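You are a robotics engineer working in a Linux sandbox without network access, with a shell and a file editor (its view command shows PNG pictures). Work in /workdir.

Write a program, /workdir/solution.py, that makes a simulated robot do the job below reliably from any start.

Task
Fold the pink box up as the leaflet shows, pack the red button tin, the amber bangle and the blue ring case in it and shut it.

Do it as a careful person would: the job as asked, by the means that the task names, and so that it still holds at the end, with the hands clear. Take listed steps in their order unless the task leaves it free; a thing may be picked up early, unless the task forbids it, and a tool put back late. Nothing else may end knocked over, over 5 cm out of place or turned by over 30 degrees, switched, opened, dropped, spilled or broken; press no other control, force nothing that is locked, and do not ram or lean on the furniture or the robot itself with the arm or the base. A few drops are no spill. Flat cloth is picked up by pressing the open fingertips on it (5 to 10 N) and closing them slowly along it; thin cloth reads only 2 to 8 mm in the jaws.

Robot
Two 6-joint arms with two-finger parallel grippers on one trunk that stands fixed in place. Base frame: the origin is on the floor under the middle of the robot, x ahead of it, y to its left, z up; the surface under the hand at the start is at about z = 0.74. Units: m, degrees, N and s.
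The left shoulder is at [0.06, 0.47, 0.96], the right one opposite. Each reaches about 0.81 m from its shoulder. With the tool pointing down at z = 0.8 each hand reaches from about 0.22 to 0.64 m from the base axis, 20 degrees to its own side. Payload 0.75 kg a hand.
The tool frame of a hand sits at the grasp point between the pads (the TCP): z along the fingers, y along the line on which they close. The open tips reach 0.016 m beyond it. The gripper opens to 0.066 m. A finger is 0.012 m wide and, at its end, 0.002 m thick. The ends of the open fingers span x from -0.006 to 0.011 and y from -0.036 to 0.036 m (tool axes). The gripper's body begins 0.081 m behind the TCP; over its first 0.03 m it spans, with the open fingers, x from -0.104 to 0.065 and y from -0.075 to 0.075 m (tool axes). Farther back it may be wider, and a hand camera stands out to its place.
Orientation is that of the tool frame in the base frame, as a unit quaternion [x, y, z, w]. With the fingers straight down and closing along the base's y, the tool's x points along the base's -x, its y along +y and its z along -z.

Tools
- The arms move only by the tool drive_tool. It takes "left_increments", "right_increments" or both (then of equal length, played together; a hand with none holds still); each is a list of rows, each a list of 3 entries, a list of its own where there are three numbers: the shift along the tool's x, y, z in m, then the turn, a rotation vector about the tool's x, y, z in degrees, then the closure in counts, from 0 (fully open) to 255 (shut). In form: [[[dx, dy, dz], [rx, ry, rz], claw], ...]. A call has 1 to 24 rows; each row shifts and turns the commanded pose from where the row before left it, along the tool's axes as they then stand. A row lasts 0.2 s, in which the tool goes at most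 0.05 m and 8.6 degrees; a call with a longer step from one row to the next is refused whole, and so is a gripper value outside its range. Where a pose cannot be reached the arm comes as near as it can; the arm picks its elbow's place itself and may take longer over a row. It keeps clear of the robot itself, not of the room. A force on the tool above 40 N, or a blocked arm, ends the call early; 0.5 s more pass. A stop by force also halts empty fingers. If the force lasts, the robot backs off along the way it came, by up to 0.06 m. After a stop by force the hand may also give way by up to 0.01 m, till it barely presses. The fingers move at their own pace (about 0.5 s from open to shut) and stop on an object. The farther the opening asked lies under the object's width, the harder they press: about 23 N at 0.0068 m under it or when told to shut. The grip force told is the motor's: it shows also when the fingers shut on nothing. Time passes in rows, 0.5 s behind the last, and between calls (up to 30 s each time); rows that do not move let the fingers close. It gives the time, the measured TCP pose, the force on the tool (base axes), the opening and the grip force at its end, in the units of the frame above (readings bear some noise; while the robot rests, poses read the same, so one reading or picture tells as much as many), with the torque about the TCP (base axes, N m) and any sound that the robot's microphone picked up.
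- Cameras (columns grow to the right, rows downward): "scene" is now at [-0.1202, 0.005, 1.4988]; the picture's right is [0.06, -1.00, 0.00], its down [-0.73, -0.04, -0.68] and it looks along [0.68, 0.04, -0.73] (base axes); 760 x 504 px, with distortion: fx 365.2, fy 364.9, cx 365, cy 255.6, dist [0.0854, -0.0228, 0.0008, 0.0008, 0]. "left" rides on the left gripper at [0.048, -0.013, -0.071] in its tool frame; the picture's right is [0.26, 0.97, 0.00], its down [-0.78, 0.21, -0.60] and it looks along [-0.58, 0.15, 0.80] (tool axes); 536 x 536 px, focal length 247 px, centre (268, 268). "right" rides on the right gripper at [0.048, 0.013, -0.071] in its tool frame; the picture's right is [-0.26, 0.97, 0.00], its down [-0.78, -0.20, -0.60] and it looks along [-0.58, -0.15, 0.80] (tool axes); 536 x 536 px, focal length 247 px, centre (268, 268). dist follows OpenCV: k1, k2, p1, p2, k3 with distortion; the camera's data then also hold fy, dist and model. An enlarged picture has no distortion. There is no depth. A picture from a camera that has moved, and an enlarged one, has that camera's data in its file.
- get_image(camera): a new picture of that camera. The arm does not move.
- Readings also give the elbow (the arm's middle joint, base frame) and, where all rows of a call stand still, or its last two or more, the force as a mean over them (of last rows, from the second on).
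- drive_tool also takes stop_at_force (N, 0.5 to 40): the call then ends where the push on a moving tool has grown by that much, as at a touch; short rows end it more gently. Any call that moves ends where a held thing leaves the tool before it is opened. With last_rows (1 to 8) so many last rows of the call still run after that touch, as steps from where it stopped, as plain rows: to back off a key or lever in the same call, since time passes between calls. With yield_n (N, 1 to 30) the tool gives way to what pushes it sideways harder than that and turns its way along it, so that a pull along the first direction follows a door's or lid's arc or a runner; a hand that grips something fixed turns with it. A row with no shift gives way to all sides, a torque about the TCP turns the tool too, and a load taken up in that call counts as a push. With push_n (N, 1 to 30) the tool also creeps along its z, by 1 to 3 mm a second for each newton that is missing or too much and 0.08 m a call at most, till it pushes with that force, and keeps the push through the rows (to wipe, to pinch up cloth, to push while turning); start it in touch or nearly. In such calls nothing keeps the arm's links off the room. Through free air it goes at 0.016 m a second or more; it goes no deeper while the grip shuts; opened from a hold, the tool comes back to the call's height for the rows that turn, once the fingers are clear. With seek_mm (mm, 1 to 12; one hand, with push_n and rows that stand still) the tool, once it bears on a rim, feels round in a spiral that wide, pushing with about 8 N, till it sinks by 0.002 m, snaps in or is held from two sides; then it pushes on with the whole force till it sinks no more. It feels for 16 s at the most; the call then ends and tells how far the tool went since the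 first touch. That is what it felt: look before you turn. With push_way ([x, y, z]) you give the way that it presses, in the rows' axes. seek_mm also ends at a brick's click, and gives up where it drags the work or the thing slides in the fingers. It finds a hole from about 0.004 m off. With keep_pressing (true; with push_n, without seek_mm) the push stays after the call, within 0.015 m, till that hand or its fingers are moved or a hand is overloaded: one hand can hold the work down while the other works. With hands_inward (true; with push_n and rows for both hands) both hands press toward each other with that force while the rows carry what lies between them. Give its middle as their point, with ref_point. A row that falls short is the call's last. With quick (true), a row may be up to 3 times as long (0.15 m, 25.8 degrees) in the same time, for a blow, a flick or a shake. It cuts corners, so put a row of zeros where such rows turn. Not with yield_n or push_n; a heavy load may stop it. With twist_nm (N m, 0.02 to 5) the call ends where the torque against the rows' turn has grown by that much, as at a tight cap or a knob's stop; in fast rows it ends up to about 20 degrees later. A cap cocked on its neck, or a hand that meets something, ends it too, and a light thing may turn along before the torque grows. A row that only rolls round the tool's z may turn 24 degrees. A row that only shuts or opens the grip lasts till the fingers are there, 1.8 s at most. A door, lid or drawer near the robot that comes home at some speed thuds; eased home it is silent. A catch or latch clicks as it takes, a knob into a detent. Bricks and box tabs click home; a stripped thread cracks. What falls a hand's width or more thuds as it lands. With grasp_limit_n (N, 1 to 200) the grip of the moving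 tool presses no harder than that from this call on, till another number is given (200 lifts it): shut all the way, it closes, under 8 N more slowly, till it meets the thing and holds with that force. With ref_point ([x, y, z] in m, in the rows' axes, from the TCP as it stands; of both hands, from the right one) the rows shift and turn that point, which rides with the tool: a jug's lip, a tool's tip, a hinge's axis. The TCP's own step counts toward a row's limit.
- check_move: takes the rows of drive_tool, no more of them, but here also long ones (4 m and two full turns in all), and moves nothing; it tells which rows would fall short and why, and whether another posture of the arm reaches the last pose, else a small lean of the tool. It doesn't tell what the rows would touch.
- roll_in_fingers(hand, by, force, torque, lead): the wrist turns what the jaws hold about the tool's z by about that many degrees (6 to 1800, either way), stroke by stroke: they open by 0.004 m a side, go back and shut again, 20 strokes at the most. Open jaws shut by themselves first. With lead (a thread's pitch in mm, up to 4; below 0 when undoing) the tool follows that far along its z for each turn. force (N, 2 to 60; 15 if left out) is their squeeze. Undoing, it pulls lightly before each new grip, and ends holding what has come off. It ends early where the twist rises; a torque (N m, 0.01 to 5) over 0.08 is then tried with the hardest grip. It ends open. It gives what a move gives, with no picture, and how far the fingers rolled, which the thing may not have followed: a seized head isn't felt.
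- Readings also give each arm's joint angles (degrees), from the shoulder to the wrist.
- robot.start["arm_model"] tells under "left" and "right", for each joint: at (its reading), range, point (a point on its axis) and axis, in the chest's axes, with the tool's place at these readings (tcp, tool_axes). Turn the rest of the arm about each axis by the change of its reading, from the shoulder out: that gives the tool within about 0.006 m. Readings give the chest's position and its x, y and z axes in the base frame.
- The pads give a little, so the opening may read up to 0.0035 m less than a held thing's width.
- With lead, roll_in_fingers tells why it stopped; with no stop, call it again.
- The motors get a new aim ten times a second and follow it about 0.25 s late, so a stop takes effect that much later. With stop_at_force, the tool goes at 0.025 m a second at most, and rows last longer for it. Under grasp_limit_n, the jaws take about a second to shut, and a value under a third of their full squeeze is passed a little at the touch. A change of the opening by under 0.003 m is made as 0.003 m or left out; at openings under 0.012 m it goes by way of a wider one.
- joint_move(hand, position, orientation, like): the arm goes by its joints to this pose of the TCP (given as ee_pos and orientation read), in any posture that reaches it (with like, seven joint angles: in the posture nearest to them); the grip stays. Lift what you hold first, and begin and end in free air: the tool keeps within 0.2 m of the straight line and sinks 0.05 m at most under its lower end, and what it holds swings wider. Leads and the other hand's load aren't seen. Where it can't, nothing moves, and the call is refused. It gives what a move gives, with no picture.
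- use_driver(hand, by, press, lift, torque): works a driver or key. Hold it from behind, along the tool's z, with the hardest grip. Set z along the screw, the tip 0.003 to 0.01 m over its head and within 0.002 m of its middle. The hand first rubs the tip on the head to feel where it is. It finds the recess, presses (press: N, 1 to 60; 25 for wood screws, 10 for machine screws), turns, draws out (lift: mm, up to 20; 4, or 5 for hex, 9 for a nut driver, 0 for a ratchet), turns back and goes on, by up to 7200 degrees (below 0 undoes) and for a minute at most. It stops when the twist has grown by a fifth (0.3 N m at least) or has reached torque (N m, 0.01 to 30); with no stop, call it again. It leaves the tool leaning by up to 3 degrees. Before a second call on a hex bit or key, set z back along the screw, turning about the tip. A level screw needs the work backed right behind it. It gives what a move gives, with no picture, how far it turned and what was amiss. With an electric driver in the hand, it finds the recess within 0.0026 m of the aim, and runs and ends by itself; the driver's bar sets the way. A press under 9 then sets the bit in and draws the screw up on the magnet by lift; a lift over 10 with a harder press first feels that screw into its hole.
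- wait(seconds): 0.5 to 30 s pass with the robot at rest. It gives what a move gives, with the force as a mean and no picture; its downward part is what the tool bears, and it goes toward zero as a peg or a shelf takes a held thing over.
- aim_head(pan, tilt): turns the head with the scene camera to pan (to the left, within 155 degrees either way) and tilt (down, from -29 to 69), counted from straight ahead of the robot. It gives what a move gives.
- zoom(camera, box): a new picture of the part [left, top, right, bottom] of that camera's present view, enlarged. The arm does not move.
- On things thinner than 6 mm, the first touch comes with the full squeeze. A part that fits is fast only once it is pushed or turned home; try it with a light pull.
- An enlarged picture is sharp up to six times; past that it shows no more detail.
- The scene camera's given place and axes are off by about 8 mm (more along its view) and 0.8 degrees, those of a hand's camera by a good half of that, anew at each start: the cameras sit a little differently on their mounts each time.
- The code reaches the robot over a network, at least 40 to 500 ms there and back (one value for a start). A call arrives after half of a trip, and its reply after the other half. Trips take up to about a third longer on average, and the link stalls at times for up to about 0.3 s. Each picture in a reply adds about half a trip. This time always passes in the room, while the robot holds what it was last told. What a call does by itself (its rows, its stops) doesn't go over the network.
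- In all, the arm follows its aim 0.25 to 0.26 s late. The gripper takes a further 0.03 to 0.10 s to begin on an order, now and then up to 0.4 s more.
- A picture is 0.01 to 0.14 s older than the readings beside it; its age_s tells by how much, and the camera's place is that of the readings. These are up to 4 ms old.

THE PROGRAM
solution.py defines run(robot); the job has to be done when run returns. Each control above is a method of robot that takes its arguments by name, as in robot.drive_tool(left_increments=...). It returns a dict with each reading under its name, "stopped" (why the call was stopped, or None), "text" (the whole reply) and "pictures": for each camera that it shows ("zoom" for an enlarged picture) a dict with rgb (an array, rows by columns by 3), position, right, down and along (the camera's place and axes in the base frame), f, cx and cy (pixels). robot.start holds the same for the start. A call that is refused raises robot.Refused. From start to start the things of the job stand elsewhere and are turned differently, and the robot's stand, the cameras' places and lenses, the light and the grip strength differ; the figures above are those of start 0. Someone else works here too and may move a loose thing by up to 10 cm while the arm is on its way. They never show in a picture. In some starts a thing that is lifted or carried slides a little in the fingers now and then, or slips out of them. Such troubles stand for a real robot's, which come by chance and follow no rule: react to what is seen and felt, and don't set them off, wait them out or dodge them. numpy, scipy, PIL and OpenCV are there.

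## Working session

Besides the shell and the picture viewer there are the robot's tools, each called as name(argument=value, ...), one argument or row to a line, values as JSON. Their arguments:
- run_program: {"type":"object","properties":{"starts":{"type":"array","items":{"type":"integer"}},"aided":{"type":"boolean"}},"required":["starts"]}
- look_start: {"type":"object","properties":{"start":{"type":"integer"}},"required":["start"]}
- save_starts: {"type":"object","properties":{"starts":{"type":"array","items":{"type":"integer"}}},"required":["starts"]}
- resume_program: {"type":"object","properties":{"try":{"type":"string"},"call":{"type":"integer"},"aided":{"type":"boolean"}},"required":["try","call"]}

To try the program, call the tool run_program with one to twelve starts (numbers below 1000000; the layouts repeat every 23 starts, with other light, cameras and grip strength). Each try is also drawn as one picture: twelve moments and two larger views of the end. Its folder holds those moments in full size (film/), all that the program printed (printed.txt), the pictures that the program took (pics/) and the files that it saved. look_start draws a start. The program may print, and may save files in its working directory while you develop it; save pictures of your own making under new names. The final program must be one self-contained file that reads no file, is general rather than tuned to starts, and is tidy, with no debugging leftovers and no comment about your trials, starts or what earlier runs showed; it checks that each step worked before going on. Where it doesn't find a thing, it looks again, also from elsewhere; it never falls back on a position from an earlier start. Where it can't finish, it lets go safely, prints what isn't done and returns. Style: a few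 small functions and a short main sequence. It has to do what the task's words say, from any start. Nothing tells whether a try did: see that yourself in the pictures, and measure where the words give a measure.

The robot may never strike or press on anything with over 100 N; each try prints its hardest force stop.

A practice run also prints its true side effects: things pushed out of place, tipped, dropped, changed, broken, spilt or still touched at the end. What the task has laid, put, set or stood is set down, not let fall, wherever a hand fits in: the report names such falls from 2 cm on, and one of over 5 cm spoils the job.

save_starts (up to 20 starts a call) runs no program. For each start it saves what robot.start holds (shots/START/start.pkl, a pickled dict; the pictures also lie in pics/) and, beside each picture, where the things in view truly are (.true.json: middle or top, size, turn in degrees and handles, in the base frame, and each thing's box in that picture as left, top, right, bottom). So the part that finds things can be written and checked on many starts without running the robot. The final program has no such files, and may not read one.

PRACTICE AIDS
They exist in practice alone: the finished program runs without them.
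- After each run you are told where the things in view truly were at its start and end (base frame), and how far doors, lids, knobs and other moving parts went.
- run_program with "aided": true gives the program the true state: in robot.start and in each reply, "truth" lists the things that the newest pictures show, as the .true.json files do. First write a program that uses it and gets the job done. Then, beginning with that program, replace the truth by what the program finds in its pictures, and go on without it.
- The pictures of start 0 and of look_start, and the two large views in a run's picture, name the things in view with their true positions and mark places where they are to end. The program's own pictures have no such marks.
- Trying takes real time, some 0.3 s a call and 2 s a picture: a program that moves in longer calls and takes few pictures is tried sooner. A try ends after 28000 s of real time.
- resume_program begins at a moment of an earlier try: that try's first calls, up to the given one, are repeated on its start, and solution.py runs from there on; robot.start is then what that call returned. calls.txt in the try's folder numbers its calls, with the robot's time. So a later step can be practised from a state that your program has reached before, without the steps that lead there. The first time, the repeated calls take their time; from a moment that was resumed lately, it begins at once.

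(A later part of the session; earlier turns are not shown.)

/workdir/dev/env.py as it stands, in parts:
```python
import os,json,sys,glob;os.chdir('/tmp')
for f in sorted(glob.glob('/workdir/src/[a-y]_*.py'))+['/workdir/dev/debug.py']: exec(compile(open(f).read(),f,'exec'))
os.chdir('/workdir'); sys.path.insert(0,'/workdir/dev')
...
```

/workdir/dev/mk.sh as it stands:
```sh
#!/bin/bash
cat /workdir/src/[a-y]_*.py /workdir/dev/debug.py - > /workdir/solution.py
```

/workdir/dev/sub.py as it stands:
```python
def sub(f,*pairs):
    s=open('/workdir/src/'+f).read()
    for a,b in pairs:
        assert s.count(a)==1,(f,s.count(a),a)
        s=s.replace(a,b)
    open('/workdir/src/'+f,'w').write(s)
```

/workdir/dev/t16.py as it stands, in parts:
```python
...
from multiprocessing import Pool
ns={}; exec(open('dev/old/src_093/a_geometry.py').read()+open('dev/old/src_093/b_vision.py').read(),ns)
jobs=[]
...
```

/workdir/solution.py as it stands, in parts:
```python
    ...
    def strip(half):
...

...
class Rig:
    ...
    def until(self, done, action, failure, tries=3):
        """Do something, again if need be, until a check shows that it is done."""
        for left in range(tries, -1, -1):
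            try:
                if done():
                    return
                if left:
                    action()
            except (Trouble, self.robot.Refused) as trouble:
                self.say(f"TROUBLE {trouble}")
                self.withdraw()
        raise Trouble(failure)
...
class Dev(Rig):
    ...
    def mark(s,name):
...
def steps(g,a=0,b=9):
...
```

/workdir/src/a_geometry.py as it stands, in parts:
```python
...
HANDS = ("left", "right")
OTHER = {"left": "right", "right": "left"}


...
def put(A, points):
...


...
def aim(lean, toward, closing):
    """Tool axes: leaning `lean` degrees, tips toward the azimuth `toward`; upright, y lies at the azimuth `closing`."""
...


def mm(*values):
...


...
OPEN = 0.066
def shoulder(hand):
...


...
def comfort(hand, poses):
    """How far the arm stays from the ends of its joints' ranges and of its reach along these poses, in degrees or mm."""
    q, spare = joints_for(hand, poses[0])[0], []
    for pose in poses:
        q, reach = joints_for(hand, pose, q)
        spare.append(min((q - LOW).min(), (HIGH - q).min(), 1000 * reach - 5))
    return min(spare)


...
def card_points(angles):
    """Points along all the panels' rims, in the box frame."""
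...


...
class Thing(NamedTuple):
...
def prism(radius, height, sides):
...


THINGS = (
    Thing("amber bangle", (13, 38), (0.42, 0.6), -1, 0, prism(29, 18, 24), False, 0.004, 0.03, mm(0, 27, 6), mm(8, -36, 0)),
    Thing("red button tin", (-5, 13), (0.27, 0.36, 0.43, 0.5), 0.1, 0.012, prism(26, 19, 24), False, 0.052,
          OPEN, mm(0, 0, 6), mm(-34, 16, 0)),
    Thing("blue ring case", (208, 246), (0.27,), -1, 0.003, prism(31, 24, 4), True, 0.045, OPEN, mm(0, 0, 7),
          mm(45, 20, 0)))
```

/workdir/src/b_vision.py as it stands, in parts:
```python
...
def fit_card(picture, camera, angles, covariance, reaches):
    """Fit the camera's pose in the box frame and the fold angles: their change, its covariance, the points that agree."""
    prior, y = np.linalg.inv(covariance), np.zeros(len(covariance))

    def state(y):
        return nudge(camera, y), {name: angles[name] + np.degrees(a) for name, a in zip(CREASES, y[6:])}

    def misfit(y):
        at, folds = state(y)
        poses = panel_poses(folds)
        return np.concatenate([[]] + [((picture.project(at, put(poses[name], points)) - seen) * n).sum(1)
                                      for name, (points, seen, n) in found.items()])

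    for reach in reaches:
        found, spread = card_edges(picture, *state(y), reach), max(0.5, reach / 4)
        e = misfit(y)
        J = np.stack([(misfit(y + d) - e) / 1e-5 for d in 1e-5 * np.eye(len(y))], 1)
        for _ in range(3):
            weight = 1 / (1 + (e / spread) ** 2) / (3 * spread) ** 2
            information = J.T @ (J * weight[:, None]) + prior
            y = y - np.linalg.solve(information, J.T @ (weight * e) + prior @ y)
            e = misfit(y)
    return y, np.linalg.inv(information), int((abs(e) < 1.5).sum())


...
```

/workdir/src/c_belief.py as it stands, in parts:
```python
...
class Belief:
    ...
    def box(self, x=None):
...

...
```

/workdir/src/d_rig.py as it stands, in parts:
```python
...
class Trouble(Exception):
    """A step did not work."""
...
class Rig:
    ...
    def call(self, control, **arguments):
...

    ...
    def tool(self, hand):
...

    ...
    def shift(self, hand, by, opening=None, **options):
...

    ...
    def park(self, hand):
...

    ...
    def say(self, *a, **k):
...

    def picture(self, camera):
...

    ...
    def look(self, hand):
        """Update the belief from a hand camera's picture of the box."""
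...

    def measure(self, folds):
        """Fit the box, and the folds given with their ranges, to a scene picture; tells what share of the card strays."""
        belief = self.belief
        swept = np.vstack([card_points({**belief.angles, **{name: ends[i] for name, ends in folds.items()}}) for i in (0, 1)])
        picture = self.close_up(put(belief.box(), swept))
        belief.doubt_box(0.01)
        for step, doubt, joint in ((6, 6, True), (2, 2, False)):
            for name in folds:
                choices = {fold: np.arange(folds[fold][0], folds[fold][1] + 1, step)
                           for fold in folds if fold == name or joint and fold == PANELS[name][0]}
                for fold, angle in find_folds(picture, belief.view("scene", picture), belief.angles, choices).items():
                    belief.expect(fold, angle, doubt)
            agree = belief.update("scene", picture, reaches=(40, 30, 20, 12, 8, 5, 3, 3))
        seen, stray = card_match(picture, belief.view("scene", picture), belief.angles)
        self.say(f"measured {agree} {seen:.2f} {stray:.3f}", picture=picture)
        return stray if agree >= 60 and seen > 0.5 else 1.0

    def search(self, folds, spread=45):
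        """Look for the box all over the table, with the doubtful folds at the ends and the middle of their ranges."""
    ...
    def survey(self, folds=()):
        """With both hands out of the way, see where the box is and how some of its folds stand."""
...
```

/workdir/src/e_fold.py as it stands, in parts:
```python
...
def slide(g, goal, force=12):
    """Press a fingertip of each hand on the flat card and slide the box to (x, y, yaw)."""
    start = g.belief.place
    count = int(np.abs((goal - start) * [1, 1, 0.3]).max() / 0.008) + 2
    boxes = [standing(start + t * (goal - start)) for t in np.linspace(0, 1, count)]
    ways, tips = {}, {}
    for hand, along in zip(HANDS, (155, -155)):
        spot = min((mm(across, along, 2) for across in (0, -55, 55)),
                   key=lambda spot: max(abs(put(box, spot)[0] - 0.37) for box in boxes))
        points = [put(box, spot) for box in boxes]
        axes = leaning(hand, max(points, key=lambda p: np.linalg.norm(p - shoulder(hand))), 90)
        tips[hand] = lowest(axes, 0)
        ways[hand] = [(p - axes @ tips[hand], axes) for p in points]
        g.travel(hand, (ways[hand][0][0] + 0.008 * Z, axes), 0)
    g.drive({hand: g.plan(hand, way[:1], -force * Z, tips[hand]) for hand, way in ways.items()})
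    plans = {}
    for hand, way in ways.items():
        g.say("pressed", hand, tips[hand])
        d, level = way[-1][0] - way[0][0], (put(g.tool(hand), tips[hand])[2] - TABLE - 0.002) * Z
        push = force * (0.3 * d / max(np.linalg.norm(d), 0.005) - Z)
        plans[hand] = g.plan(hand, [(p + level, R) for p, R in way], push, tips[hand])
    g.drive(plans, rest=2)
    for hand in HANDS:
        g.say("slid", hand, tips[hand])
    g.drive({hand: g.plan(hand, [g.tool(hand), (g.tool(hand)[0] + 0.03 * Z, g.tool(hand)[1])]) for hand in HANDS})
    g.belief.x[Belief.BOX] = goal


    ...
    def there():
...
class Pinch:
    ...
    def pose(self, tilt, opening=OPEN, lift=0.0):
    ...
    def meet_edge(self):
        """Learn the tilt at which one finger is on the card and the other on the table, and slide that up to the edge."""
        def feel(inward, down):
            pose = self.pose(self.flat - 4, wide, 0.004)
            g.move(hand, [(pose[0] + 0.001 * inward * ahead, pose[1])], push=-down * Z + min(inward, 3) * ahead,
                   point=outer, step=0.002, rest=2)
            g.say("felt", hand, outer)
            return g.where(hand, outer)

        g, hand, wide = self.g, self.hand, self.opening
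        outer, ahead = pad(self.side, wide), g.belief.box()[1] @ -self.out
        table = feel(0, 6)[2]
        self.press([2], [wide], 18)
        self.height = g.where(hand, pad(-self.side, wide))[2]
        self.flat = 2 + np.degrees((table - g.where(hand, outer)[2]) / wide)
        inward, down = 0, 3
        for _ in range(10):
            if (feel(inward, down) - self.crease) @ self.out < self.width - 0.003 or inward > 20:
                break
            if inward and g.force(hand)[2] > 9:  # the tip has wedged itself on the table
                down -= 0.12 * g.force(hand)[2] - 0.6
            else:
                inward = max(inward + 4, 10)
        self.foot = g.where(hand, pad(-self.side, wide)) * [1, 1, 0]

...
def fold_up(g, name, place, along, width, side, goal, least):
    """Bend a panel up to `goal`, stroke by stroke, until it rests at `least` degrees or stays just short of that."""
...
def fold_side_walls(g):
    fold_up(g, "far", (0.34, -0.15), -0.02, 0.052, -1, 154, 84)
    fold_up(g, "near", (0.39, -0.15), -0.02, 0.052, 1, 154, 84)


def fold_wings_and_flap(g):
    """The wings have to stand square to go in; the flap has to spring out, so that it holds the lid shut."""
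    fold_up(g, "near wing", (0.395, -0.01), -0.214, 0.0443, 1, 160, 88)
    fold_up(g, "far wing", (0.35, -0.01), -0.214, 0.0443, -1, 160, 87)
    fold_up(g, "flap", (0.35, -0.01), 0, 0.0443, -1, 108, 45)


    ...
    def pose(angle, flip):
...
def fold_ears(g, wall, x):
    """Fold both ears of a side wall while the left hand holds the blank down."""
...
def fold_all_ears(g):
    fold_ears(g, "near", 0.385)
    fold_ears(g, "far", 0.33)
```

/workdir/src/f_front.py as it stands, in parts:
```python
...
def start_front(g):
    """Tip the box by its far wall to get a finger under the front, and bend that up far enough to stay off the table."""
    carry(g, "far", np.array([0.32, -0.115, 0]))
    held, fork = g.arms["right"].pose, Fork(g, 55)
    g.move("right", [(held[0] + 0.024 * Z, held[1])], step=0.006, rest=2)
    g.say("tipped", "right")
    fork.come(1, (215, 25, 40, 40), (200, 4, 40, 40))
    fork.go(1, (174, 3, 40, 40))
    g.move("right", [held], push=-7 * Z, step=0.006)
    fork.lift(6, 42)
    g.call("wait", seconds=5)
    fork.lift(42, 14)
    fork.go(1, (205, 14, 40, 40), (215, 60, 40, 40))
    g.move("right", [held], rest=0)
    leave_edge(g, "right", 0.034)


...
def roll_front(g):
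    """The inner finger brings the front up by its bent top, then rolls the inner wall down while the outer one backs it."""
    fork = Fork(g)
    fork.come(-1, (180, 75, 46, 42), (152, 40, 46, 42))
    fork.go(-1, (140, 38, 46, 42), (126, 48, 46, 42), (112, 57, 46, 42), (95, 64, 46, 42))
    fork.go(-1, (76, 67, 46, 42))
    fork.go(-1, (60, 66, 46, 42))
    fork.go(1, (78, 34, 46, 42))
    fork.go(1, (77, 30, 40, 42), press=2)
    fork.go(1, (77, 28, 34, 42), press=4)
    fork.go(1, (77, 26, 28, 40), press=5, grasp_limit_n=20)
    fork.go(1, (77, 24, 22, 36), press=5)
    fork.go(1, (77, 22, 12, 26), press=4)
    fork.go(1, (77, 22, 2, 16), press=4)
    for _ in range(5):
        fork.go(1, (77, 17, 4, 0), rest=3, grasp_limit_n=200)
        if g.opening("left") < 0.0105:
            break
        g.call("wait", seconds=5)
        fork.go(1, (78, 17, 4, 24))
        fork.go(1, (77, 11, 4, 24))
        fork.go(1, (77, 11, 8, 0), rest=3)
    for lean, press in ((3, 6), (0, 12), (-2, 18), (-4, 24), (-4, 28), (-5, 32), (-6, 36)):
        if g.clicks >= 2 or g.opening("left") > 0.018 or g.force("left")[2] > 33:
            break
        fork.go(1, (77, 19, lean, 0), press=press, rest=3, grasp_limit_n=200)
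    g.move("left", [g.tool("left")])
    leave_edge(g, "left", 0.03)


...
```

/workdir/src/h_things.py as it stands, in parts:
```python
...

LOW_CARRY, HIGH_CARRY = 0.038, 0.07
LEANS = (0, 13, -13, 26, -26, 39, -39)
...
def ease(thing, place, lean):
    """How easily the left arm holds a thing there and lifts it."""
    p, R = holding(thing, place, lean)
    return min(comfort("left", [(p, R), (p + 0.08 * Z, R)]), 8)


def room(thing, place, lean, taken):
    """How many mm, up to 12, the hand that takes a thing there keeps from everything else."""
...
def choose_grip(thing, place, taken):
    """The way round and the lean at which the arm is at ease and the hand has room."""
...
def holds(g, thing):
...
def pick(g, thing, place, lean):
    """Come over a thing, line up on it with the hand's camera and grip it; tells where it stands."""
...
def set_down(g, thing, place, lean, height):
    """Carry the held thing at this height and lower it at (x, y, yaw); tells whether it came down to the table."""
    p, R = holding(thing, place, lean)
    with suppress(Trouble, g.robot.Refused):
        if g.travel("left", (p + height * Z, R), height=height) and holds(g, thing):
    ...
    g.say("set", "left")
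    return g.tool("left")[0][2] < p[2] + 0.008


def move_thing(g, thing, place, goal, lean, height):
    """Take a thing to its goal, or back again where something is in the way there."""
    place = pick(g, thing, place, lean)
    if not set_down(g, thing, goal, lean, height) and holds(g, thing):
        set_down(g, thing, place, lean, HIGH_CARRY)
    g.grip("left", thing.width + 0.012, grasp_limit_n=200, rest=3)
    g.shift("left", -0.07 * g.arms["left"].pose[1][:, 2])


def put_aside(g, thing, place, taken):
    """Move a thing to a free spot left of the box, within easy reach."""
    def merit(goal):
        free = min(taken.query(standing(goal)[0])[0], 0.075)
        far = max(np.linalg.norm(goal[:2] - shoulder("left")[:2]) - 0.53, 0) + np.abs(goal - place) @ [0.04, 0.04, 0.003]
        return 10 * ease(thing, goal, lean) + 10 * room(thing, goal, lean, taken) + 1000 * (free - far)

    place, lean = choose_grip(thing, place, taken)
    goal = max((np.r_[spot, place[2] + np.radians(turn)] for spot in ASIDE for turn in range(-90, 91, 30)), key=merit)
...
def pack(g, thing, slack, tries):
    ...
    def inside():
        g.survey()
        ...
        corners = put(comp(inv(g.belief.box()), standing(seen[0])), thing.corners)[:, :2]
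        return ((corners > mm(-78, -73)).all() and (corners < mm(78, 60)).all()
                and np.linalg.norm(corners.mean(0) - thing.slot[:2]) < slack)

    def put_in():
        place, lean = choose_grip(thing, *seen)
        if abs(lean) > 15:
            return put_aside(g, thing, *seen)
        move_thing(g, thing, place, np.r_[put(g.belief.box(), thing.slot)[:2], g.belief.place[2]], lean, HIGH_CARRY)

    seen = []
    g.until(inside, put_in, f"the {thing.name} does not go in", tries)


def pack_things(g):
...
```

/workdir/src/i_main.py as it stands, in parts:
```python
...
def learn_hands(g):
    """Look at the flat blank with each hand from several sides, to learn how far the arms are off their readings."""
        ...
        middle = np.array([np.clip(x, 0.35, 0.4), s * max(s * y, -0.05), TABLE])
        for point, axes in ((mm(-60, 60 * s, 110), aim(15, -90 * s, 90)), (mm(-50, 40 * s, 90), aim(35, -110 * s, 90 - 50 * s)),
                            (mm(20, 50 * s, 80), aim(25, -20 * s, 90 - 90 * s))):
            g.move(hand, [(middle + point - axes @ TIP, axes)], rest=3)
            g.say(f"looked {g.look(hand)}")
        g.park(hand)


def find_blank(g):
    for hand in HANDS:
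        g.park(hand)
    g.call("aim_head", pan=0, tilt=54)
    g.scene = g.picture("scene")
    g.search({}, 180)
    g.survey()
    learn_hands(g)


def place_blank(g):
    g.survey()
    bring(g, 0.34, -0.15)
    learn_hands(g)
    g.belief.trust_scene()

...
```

View /workdir/pics/m.png

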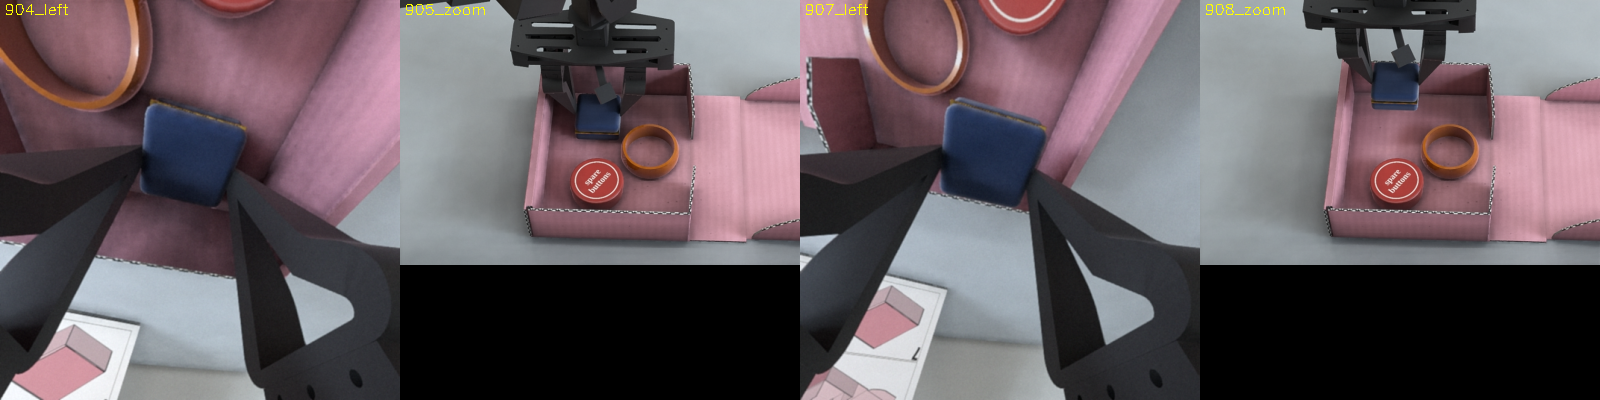

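```bash
cd /workdir && python3 - <<'E'
exec(open('dev/sub.py').read())
sub('h_things.py',
('LOW_CARRY, HIGH_CARRY = 0.038, 0.07','LOW_CARRY, HIGH_CARRY = 0.038, 0.085'),
('(p + 0.08 * Z, R)]), 8)','(p + HIGH_CARRY * Z, R)]), 8)'),
('''    """Carry the held thing at this height and lower it at (x, y, yaw); tells whether it came down to the table."""''',
 '''    """Carry the held thing at this height and lower it at (x, y, yaw); tells whether it came all the way down."""'''),
('''    return g.tool("left")[0][2] < p[2] + 0.008
''','''    return holds(g, thing) and g.tool("left")[0][2] < p[2] + 0.016  # it may have slid in the fingers
'''),
('''    """Take a thing to its goal, or back again where something is in the way there."""
    place = pick(g, thing, place, lean)
    if not set_down(g, thing, goal, lean, height) and holds(g, thing):
''','''    """Take a thing to its goal, or back again where something is in the way; tells whether it was set down there."""
    place = pick(g, thing, place, lean)
    arrived = set_down(g, thing, goal, lean, height)
    if not arrived and holds(g, thing):
'''),
('''    g.shift("left", -0.07 * g.arms["left"].pose[1][:, 2])

''','''    g.shift("left", -0.07 * g.arms["left"].pose[1][:, 2])
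    return arrived

'''),
('''        return ((corners > mm(-78, -73)).all() and (corners < mm(78, 60)).all()
                and np.linalg.norm(corners.mean(0) - thing.slot[:2]) < slack)
''','''        return (not dropped and (corners > mm(-78, -73)).all() and (corners < mm(78, 60)).all()
                and np.linalg.norm(corners.mean(0) - thing.slot[:2]) < slack)
'''),
('''    def put_in():
        place, lean = choose_grip(thing, *seen)
        if abs(lean) > 15:
            return put_aside(g, thing, *seen)
        move_thing(g, thing, place, np.r_[put(g.belief.box(), thing.slot)[:2], g.belief.place[2]], lean, HIGH_CARRY)

    seen = []
''','''    def put_in():
        nonlocal dropped
        place, lean = choose_grip(thing, *seen)
        if abs(lean) > 15:
            return put_aside(g, thing, *seen)
        goal = np.r_[put(g.belief.box(), thing.slot)[:2], g.belief.place[2]]
        dropped = not move_thing(g, thing, place, goal, lean, HIGH_CARRY)

    seen, dropped = [], False
'''))
sub('e_fold.py',
('fold_up(g, "near", (0.39, -0.15)','fold_up(g, "near", (0.4, -0.15)'),
('fold_up(g, "near wing", (0.395, -0.01)','fold_up(g, "near wing", (0.402, -0.01)'),
('fold_ears(g, "near", 0.385)','fold_ears(g, "near", 0.395)'),
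('''    for hand, way in ways.items():
        g.say("pressed", hand, tips[hand])
''','''    for hand, way in ways.items():
'''),
('''    for hand in HANDS:
        g.say("slid", hand, tips[hand])
''',''))
sub('i_main.py',
('''            g.say(f"looked {g.look(hand)}")
''','''            g.look(hand)
'''),
('''def find_blank(g):
    for hand in HANDS:
        g.park(hand)
    g.call("aim_head", pan=0, tilt=54)
    g.scene = g.picture("scene")
    g.search({}, 180)
    g.survey()
    learn_hands(g)
''','''def find_blank(g):
    """Look for the flat blank ahead, and to the sides if it is not there."""
    for hand in HANDS:
        g.park(hand)
    for pan in (0, -15, 15, 0):
        g.call("aim_head", pan=pan, tilt=54)
        g.scene = g.picture("scene")
        g.search({}, 180)
        with suppress(Trouble):
            g.survey()
            break
    else:
        raise Trouble("the blank is not to be seen")
    learn_hands(g)
'''))
E
grep -n "say(\|mark(\|snap(" src/*.py | cut -c1-150; ls pics | grep -i -e leaf -e sheet | head
```

```text
src/d_rig.py:201:    def say(self, *a, **k):
src/d_rig.py:236:        self.say(f"measured {agree} {seen:.2f} {stray:.3f}", picture=picture)
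src/d_rig.py:280:                self.say(f"TROUBLE {trouble}")
src/e_fold.py:97:    g.say("hold", hand, tip)
src/e_fold.py:142:            g.say("felt", hand, outer)
src/e_fold.py:165:        self.g.say(f" b{tilt:.1f} x{self.extra:.0f}", self.hand, pad(self.side, self.opening))
src/e_fold.py:191:            self.g.say(f"wiped x{self.extra:.0f}", self.hand, pad(self.side, self.opening))
src/e_fold.py:203:        g.say("held")
src/e_fold.py:282:    g.say("gripped", "right")
src/e_fold.py:284:    g.say("turned", "right")
src/f_front.py:25:        self.g.say("fork", "left", pad(side, self.g.opening("left")))
src/f_front.py:42:    g.say("tipped", "right")
src/f_front.py:116:    g.mark("started")
src/f_front.py:119:    g.mark("creased")
src/g_lid.py:23:    g.say("raised", "right")
src/g_lid.py:42:    g.say("lid", "right", pad(1, g.opening("right")))
src/g_lid.py:82:    g.say("tucked", "left")
src/g_lid.py:87:        g.say("both", "left")
src/g_lid.py:97:    g.say("shut")
src/h_things.py:27:    g.say(f"spotted {thing.name}", thing=thing, place=place)
src/h_things.py:75:        g.say(f"over {thing.name}", thing=thing, place=seen)
src/h_things.py:88:    g.say("picked", "left")
src/h_things.py:100:    g.say("set", "left")
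src/h_things.py:127:    g.say(f"aside {place} {goal} {lean} {clear} {merit(goal):.0f}")
leaf.png
```

```bash
cd /workdir && cat > dev/final.py <<'E'
import glob,re
s=''
for f in sorted(glob.glob('/workdir/src/[a-y]_*.py')): s+=open(f).read().strip('\n')+'\n\n\n'
s=s.replace('''    def say(self, *a, **k):
        pass

''','')
s=s.replace('''            except (Trouble, self.robot.Refused) as trouble:
                self.say(f"TROUBLE {trouble}")
''','''            except (Trouble, self.robot.Refused):
''')
s=re.sub(r'(?m)^ *(self\.g|self|g)\.(say|mark)\(.*\n','',s).rstrip('\n')+'\n'
assert 'say(' not in s and 'mark(' not in s and 'truth' not in s
compile(s,'solution.py','exec'); open('/workdir/solution.py','w').write(s); print(len(s.split('\n')),'lines; longest',max(map(len,s.split('\n'))))
E
python3 dev/final.py; python3 -m pyflakes solution.py 2>&1 | head; awk 'length>120' solution.py | cut -c1-60; python3 - <<'E'
import re,ast
s=open('/workdir/solution.py').read(); t=ast.parse(s)
names={n.name for n in ast.walk(t) if isinstance(n,(ast.FunctionDef,ast.ClassDef))}|{x.id for n in t.body if isinstance(n,ast.Assign) for a in n.targets for x in ast.walk(a) if isinstance(x,ast.Name)}
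print('unused',[n for n in names if len(re.findall(r'\b'+n+r'\b',s))<2])
for f in ast.walk(t):
    if isinstance(f,ast.FunctionDef):
        st={n.id for n in ast.walk(f) if isinstance(n,ast.Name) and isinstance(n.ctx,ast.Store)}|{a.arg for a in f.args.args}; ld={n.id for n in ast.walk(f) if isinstance(n,ast.Name) and isinstance(n.ctx,ast.Load)}
        if st-ld-{'_','self','dropped'}: print(f.name,st-ld)
E
```

```text
1638 lines; longest 128
python3.13: No module named pyflakes
    """How far the arm stays from the ends of its joints' ra
    Thing("amber bangle", (13, 38), (0.42, 0.6), -1, 0, pris
    """Fit the camera's pose in the box frame and the fold a
        """Fit the box, and the folds given with their range
        swept = np.vstack([card_points({**belief.angles, **{
        """Learn the tilt at which one finger is on the card
    """Tip the box by its far wall to get a finger under the
    """The inner finger brings the front up by its bent top,
        far = max(np.linalg.norm(goal[:2] - shoulder("left")
        for point, axes in ((mm(-60, 60 * s, 110), aim(15, -
unused ['OTHER', 'run']
```

View /workdir/pics/leaf.png

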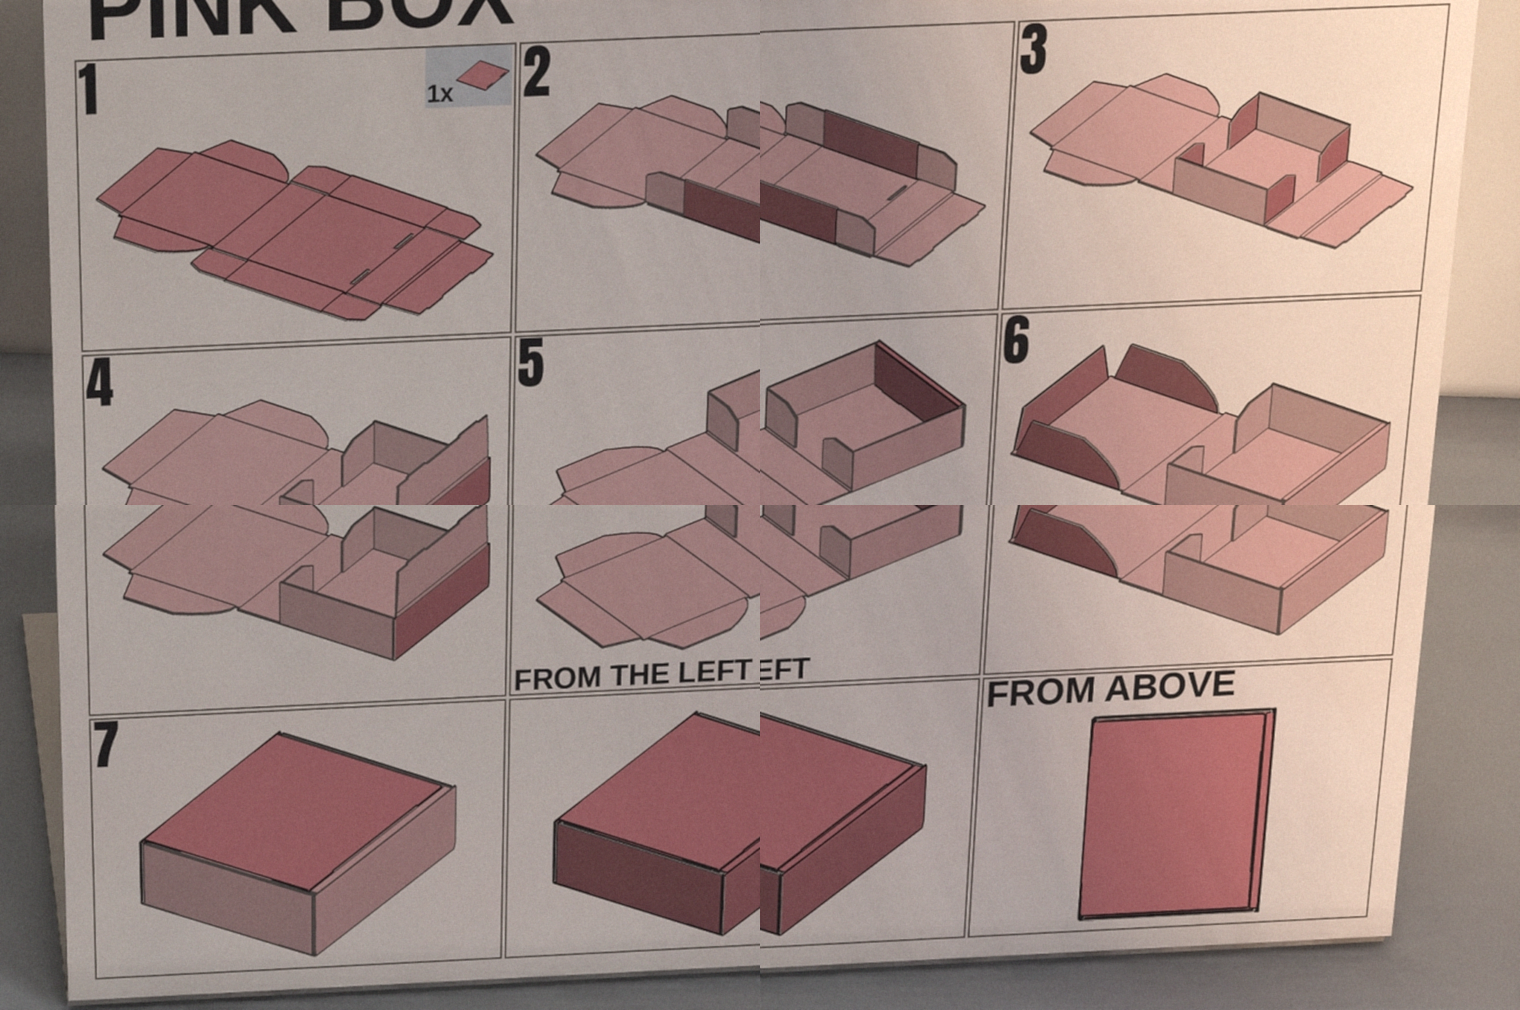

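```bash
cd /workdir && python3 - <<'E'
exec(open('dev/sub.py').read())
sub('a_geometry.py',
('OTHER = {"left": "right", "right": "left"}\n',''),
('"""How far the arm stays from the ends of its joints\' ranges and of its reach along these poses, in degrees or mm."""','"""How far, in degrees or mm, the arm stays from the ends of its joints and of its reach along these poses."""'),
('''    Thing("amber bangle", (13, 38), (0.42, 0.6), -1, 0, prism(29, 18, 24), False, 0.004, 0.03, mm(0, 27, 6), mm(8, -36, 0)),
    Thing("red button tin", (-5, 13), (0.27, 0.36, 0.43, 0.5), 0.1, 0.012, prism(26, 19, 24), False, 0.052,
          OPEN, mm(0, 0, 6), mm(-34, 16, 0)),
    Thing("blue ring case", (208, 246), (0.27,), -1, 0.003, prism(31, 24, 4), True, 0.045, OPEN, mm(0, 0, 7),
          mm(45, 20, 0)))''','''    Thing("amber bangle", (13, 38), (0.42, 0.6), -1, 0, prism(29, 18, 24), False,
          0.004, 0.03, mm(0, 27, 6), mm(8, -36, 0)),
    Thing("red button tin", (-5, 13), (0.27, 0.36, 0.43, 0.5), 0.1, 0.012, prism(26, 19, 24), False,
          0.052, OPEN, mm(0, 0, 6), mm(-34, 16, 0)),
    Thing("blue ring case", (208, 246), (0.27,), -1, 0.003, prism(31, 24, 4), True,
          0.045, OPEN, mm(0, 0, 7), mm(45, 20, 0)))'''))
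sub('b_vision.py',
('"""Fit the camera\'s pose in the box frame and the fold angles: their change, its covariance, the points that agree."""','"""Fit the camera\'s pose and the fold angles: their change, its covariance and how many points agree."""'))
sub('d_rig.py',
('"""Fit the box, and the folds given with their ranges, to a scene picture; tells what share of the card strays."""','"""Fit the box, and some folds within their ranges, to a scene picture; tells how much card strays."""'),
('''        swept = np.vstack([card_points({**belief.angles, **{name: ends[i] for name, ends in folds.items()}}) for i in (0, 1)])
''','''        swept = np.vstack([card_points({**belief.angles, **{name: ends[i] for name, ends in folds.items()}})
                           for i in (0, 1)])
'''))
sub('e_fold.py',
('"""Learn the tilt at which one finger is on the card and the other on the table, and slide that up to the edge."""','"""Learn the tilt that has one finger on the card and one on the table, and slide that one up to the edge."""'))
sub('f_front.py',
('"""Tip the box by its far wall to get a finger under the front, and bend that up far enough to stay off the table."""','"""Tip the box by its far wall to get a finger under the front, and bend that up so it stays off the table."""'),
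('"""The inner finger brings the front up by its bent top, then rolls the inner wall down while the outer one backs it."""','"""The inner finger brings the front up by its bent top and rolls the inner wall down; the outer one backs it."""'))
sub('h_things.py',
('''        far = max(np.linalg.norm(goal[:2] - shoulder("left")[:2]) - 0.53, 0) + np.abs(goal - place) @ [0.04, 0.04, 0.003]
        return 10 * ease(thing, goal, lean) + 10 * room(thing, goal, lean, taken) + 1000 * (free - far)
''','''        far = max(np.linalg.norm(goal[:2] - shoulder("left")[:2]) - 0.53, 0)
        way = np.abs(goal - place) @ [0.04, 0.04, 0.003]
        return 10 * ease(thing, goal, lean) + 10 * room(thing, goal, lean, taken) + 1000 * (free - far - way)
'''))
sub('i_main.py',
('''        for point, axes in ((mm(-60, 60 * s, 110), aim(15, -90 * s, 90)), (mm(-50, 40 * s, 90), aim(35, -110 * s, 90 - 50 * s)),
''','''        for point, axes in ((mm(-60, 60 * s, 110), aim(15, -90 * s, 90)),
                            (mm(-50, 40 * s, 90), aim(35, -110 * s, 90 - 50 * s)),
'''))
E
python3 dev/final.py; cp solution.py dev/old/final_a.py; dev/mk.sh <<'E'
def main(g): steps(g)
E
```

```text
1641 lines; longest 120
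```

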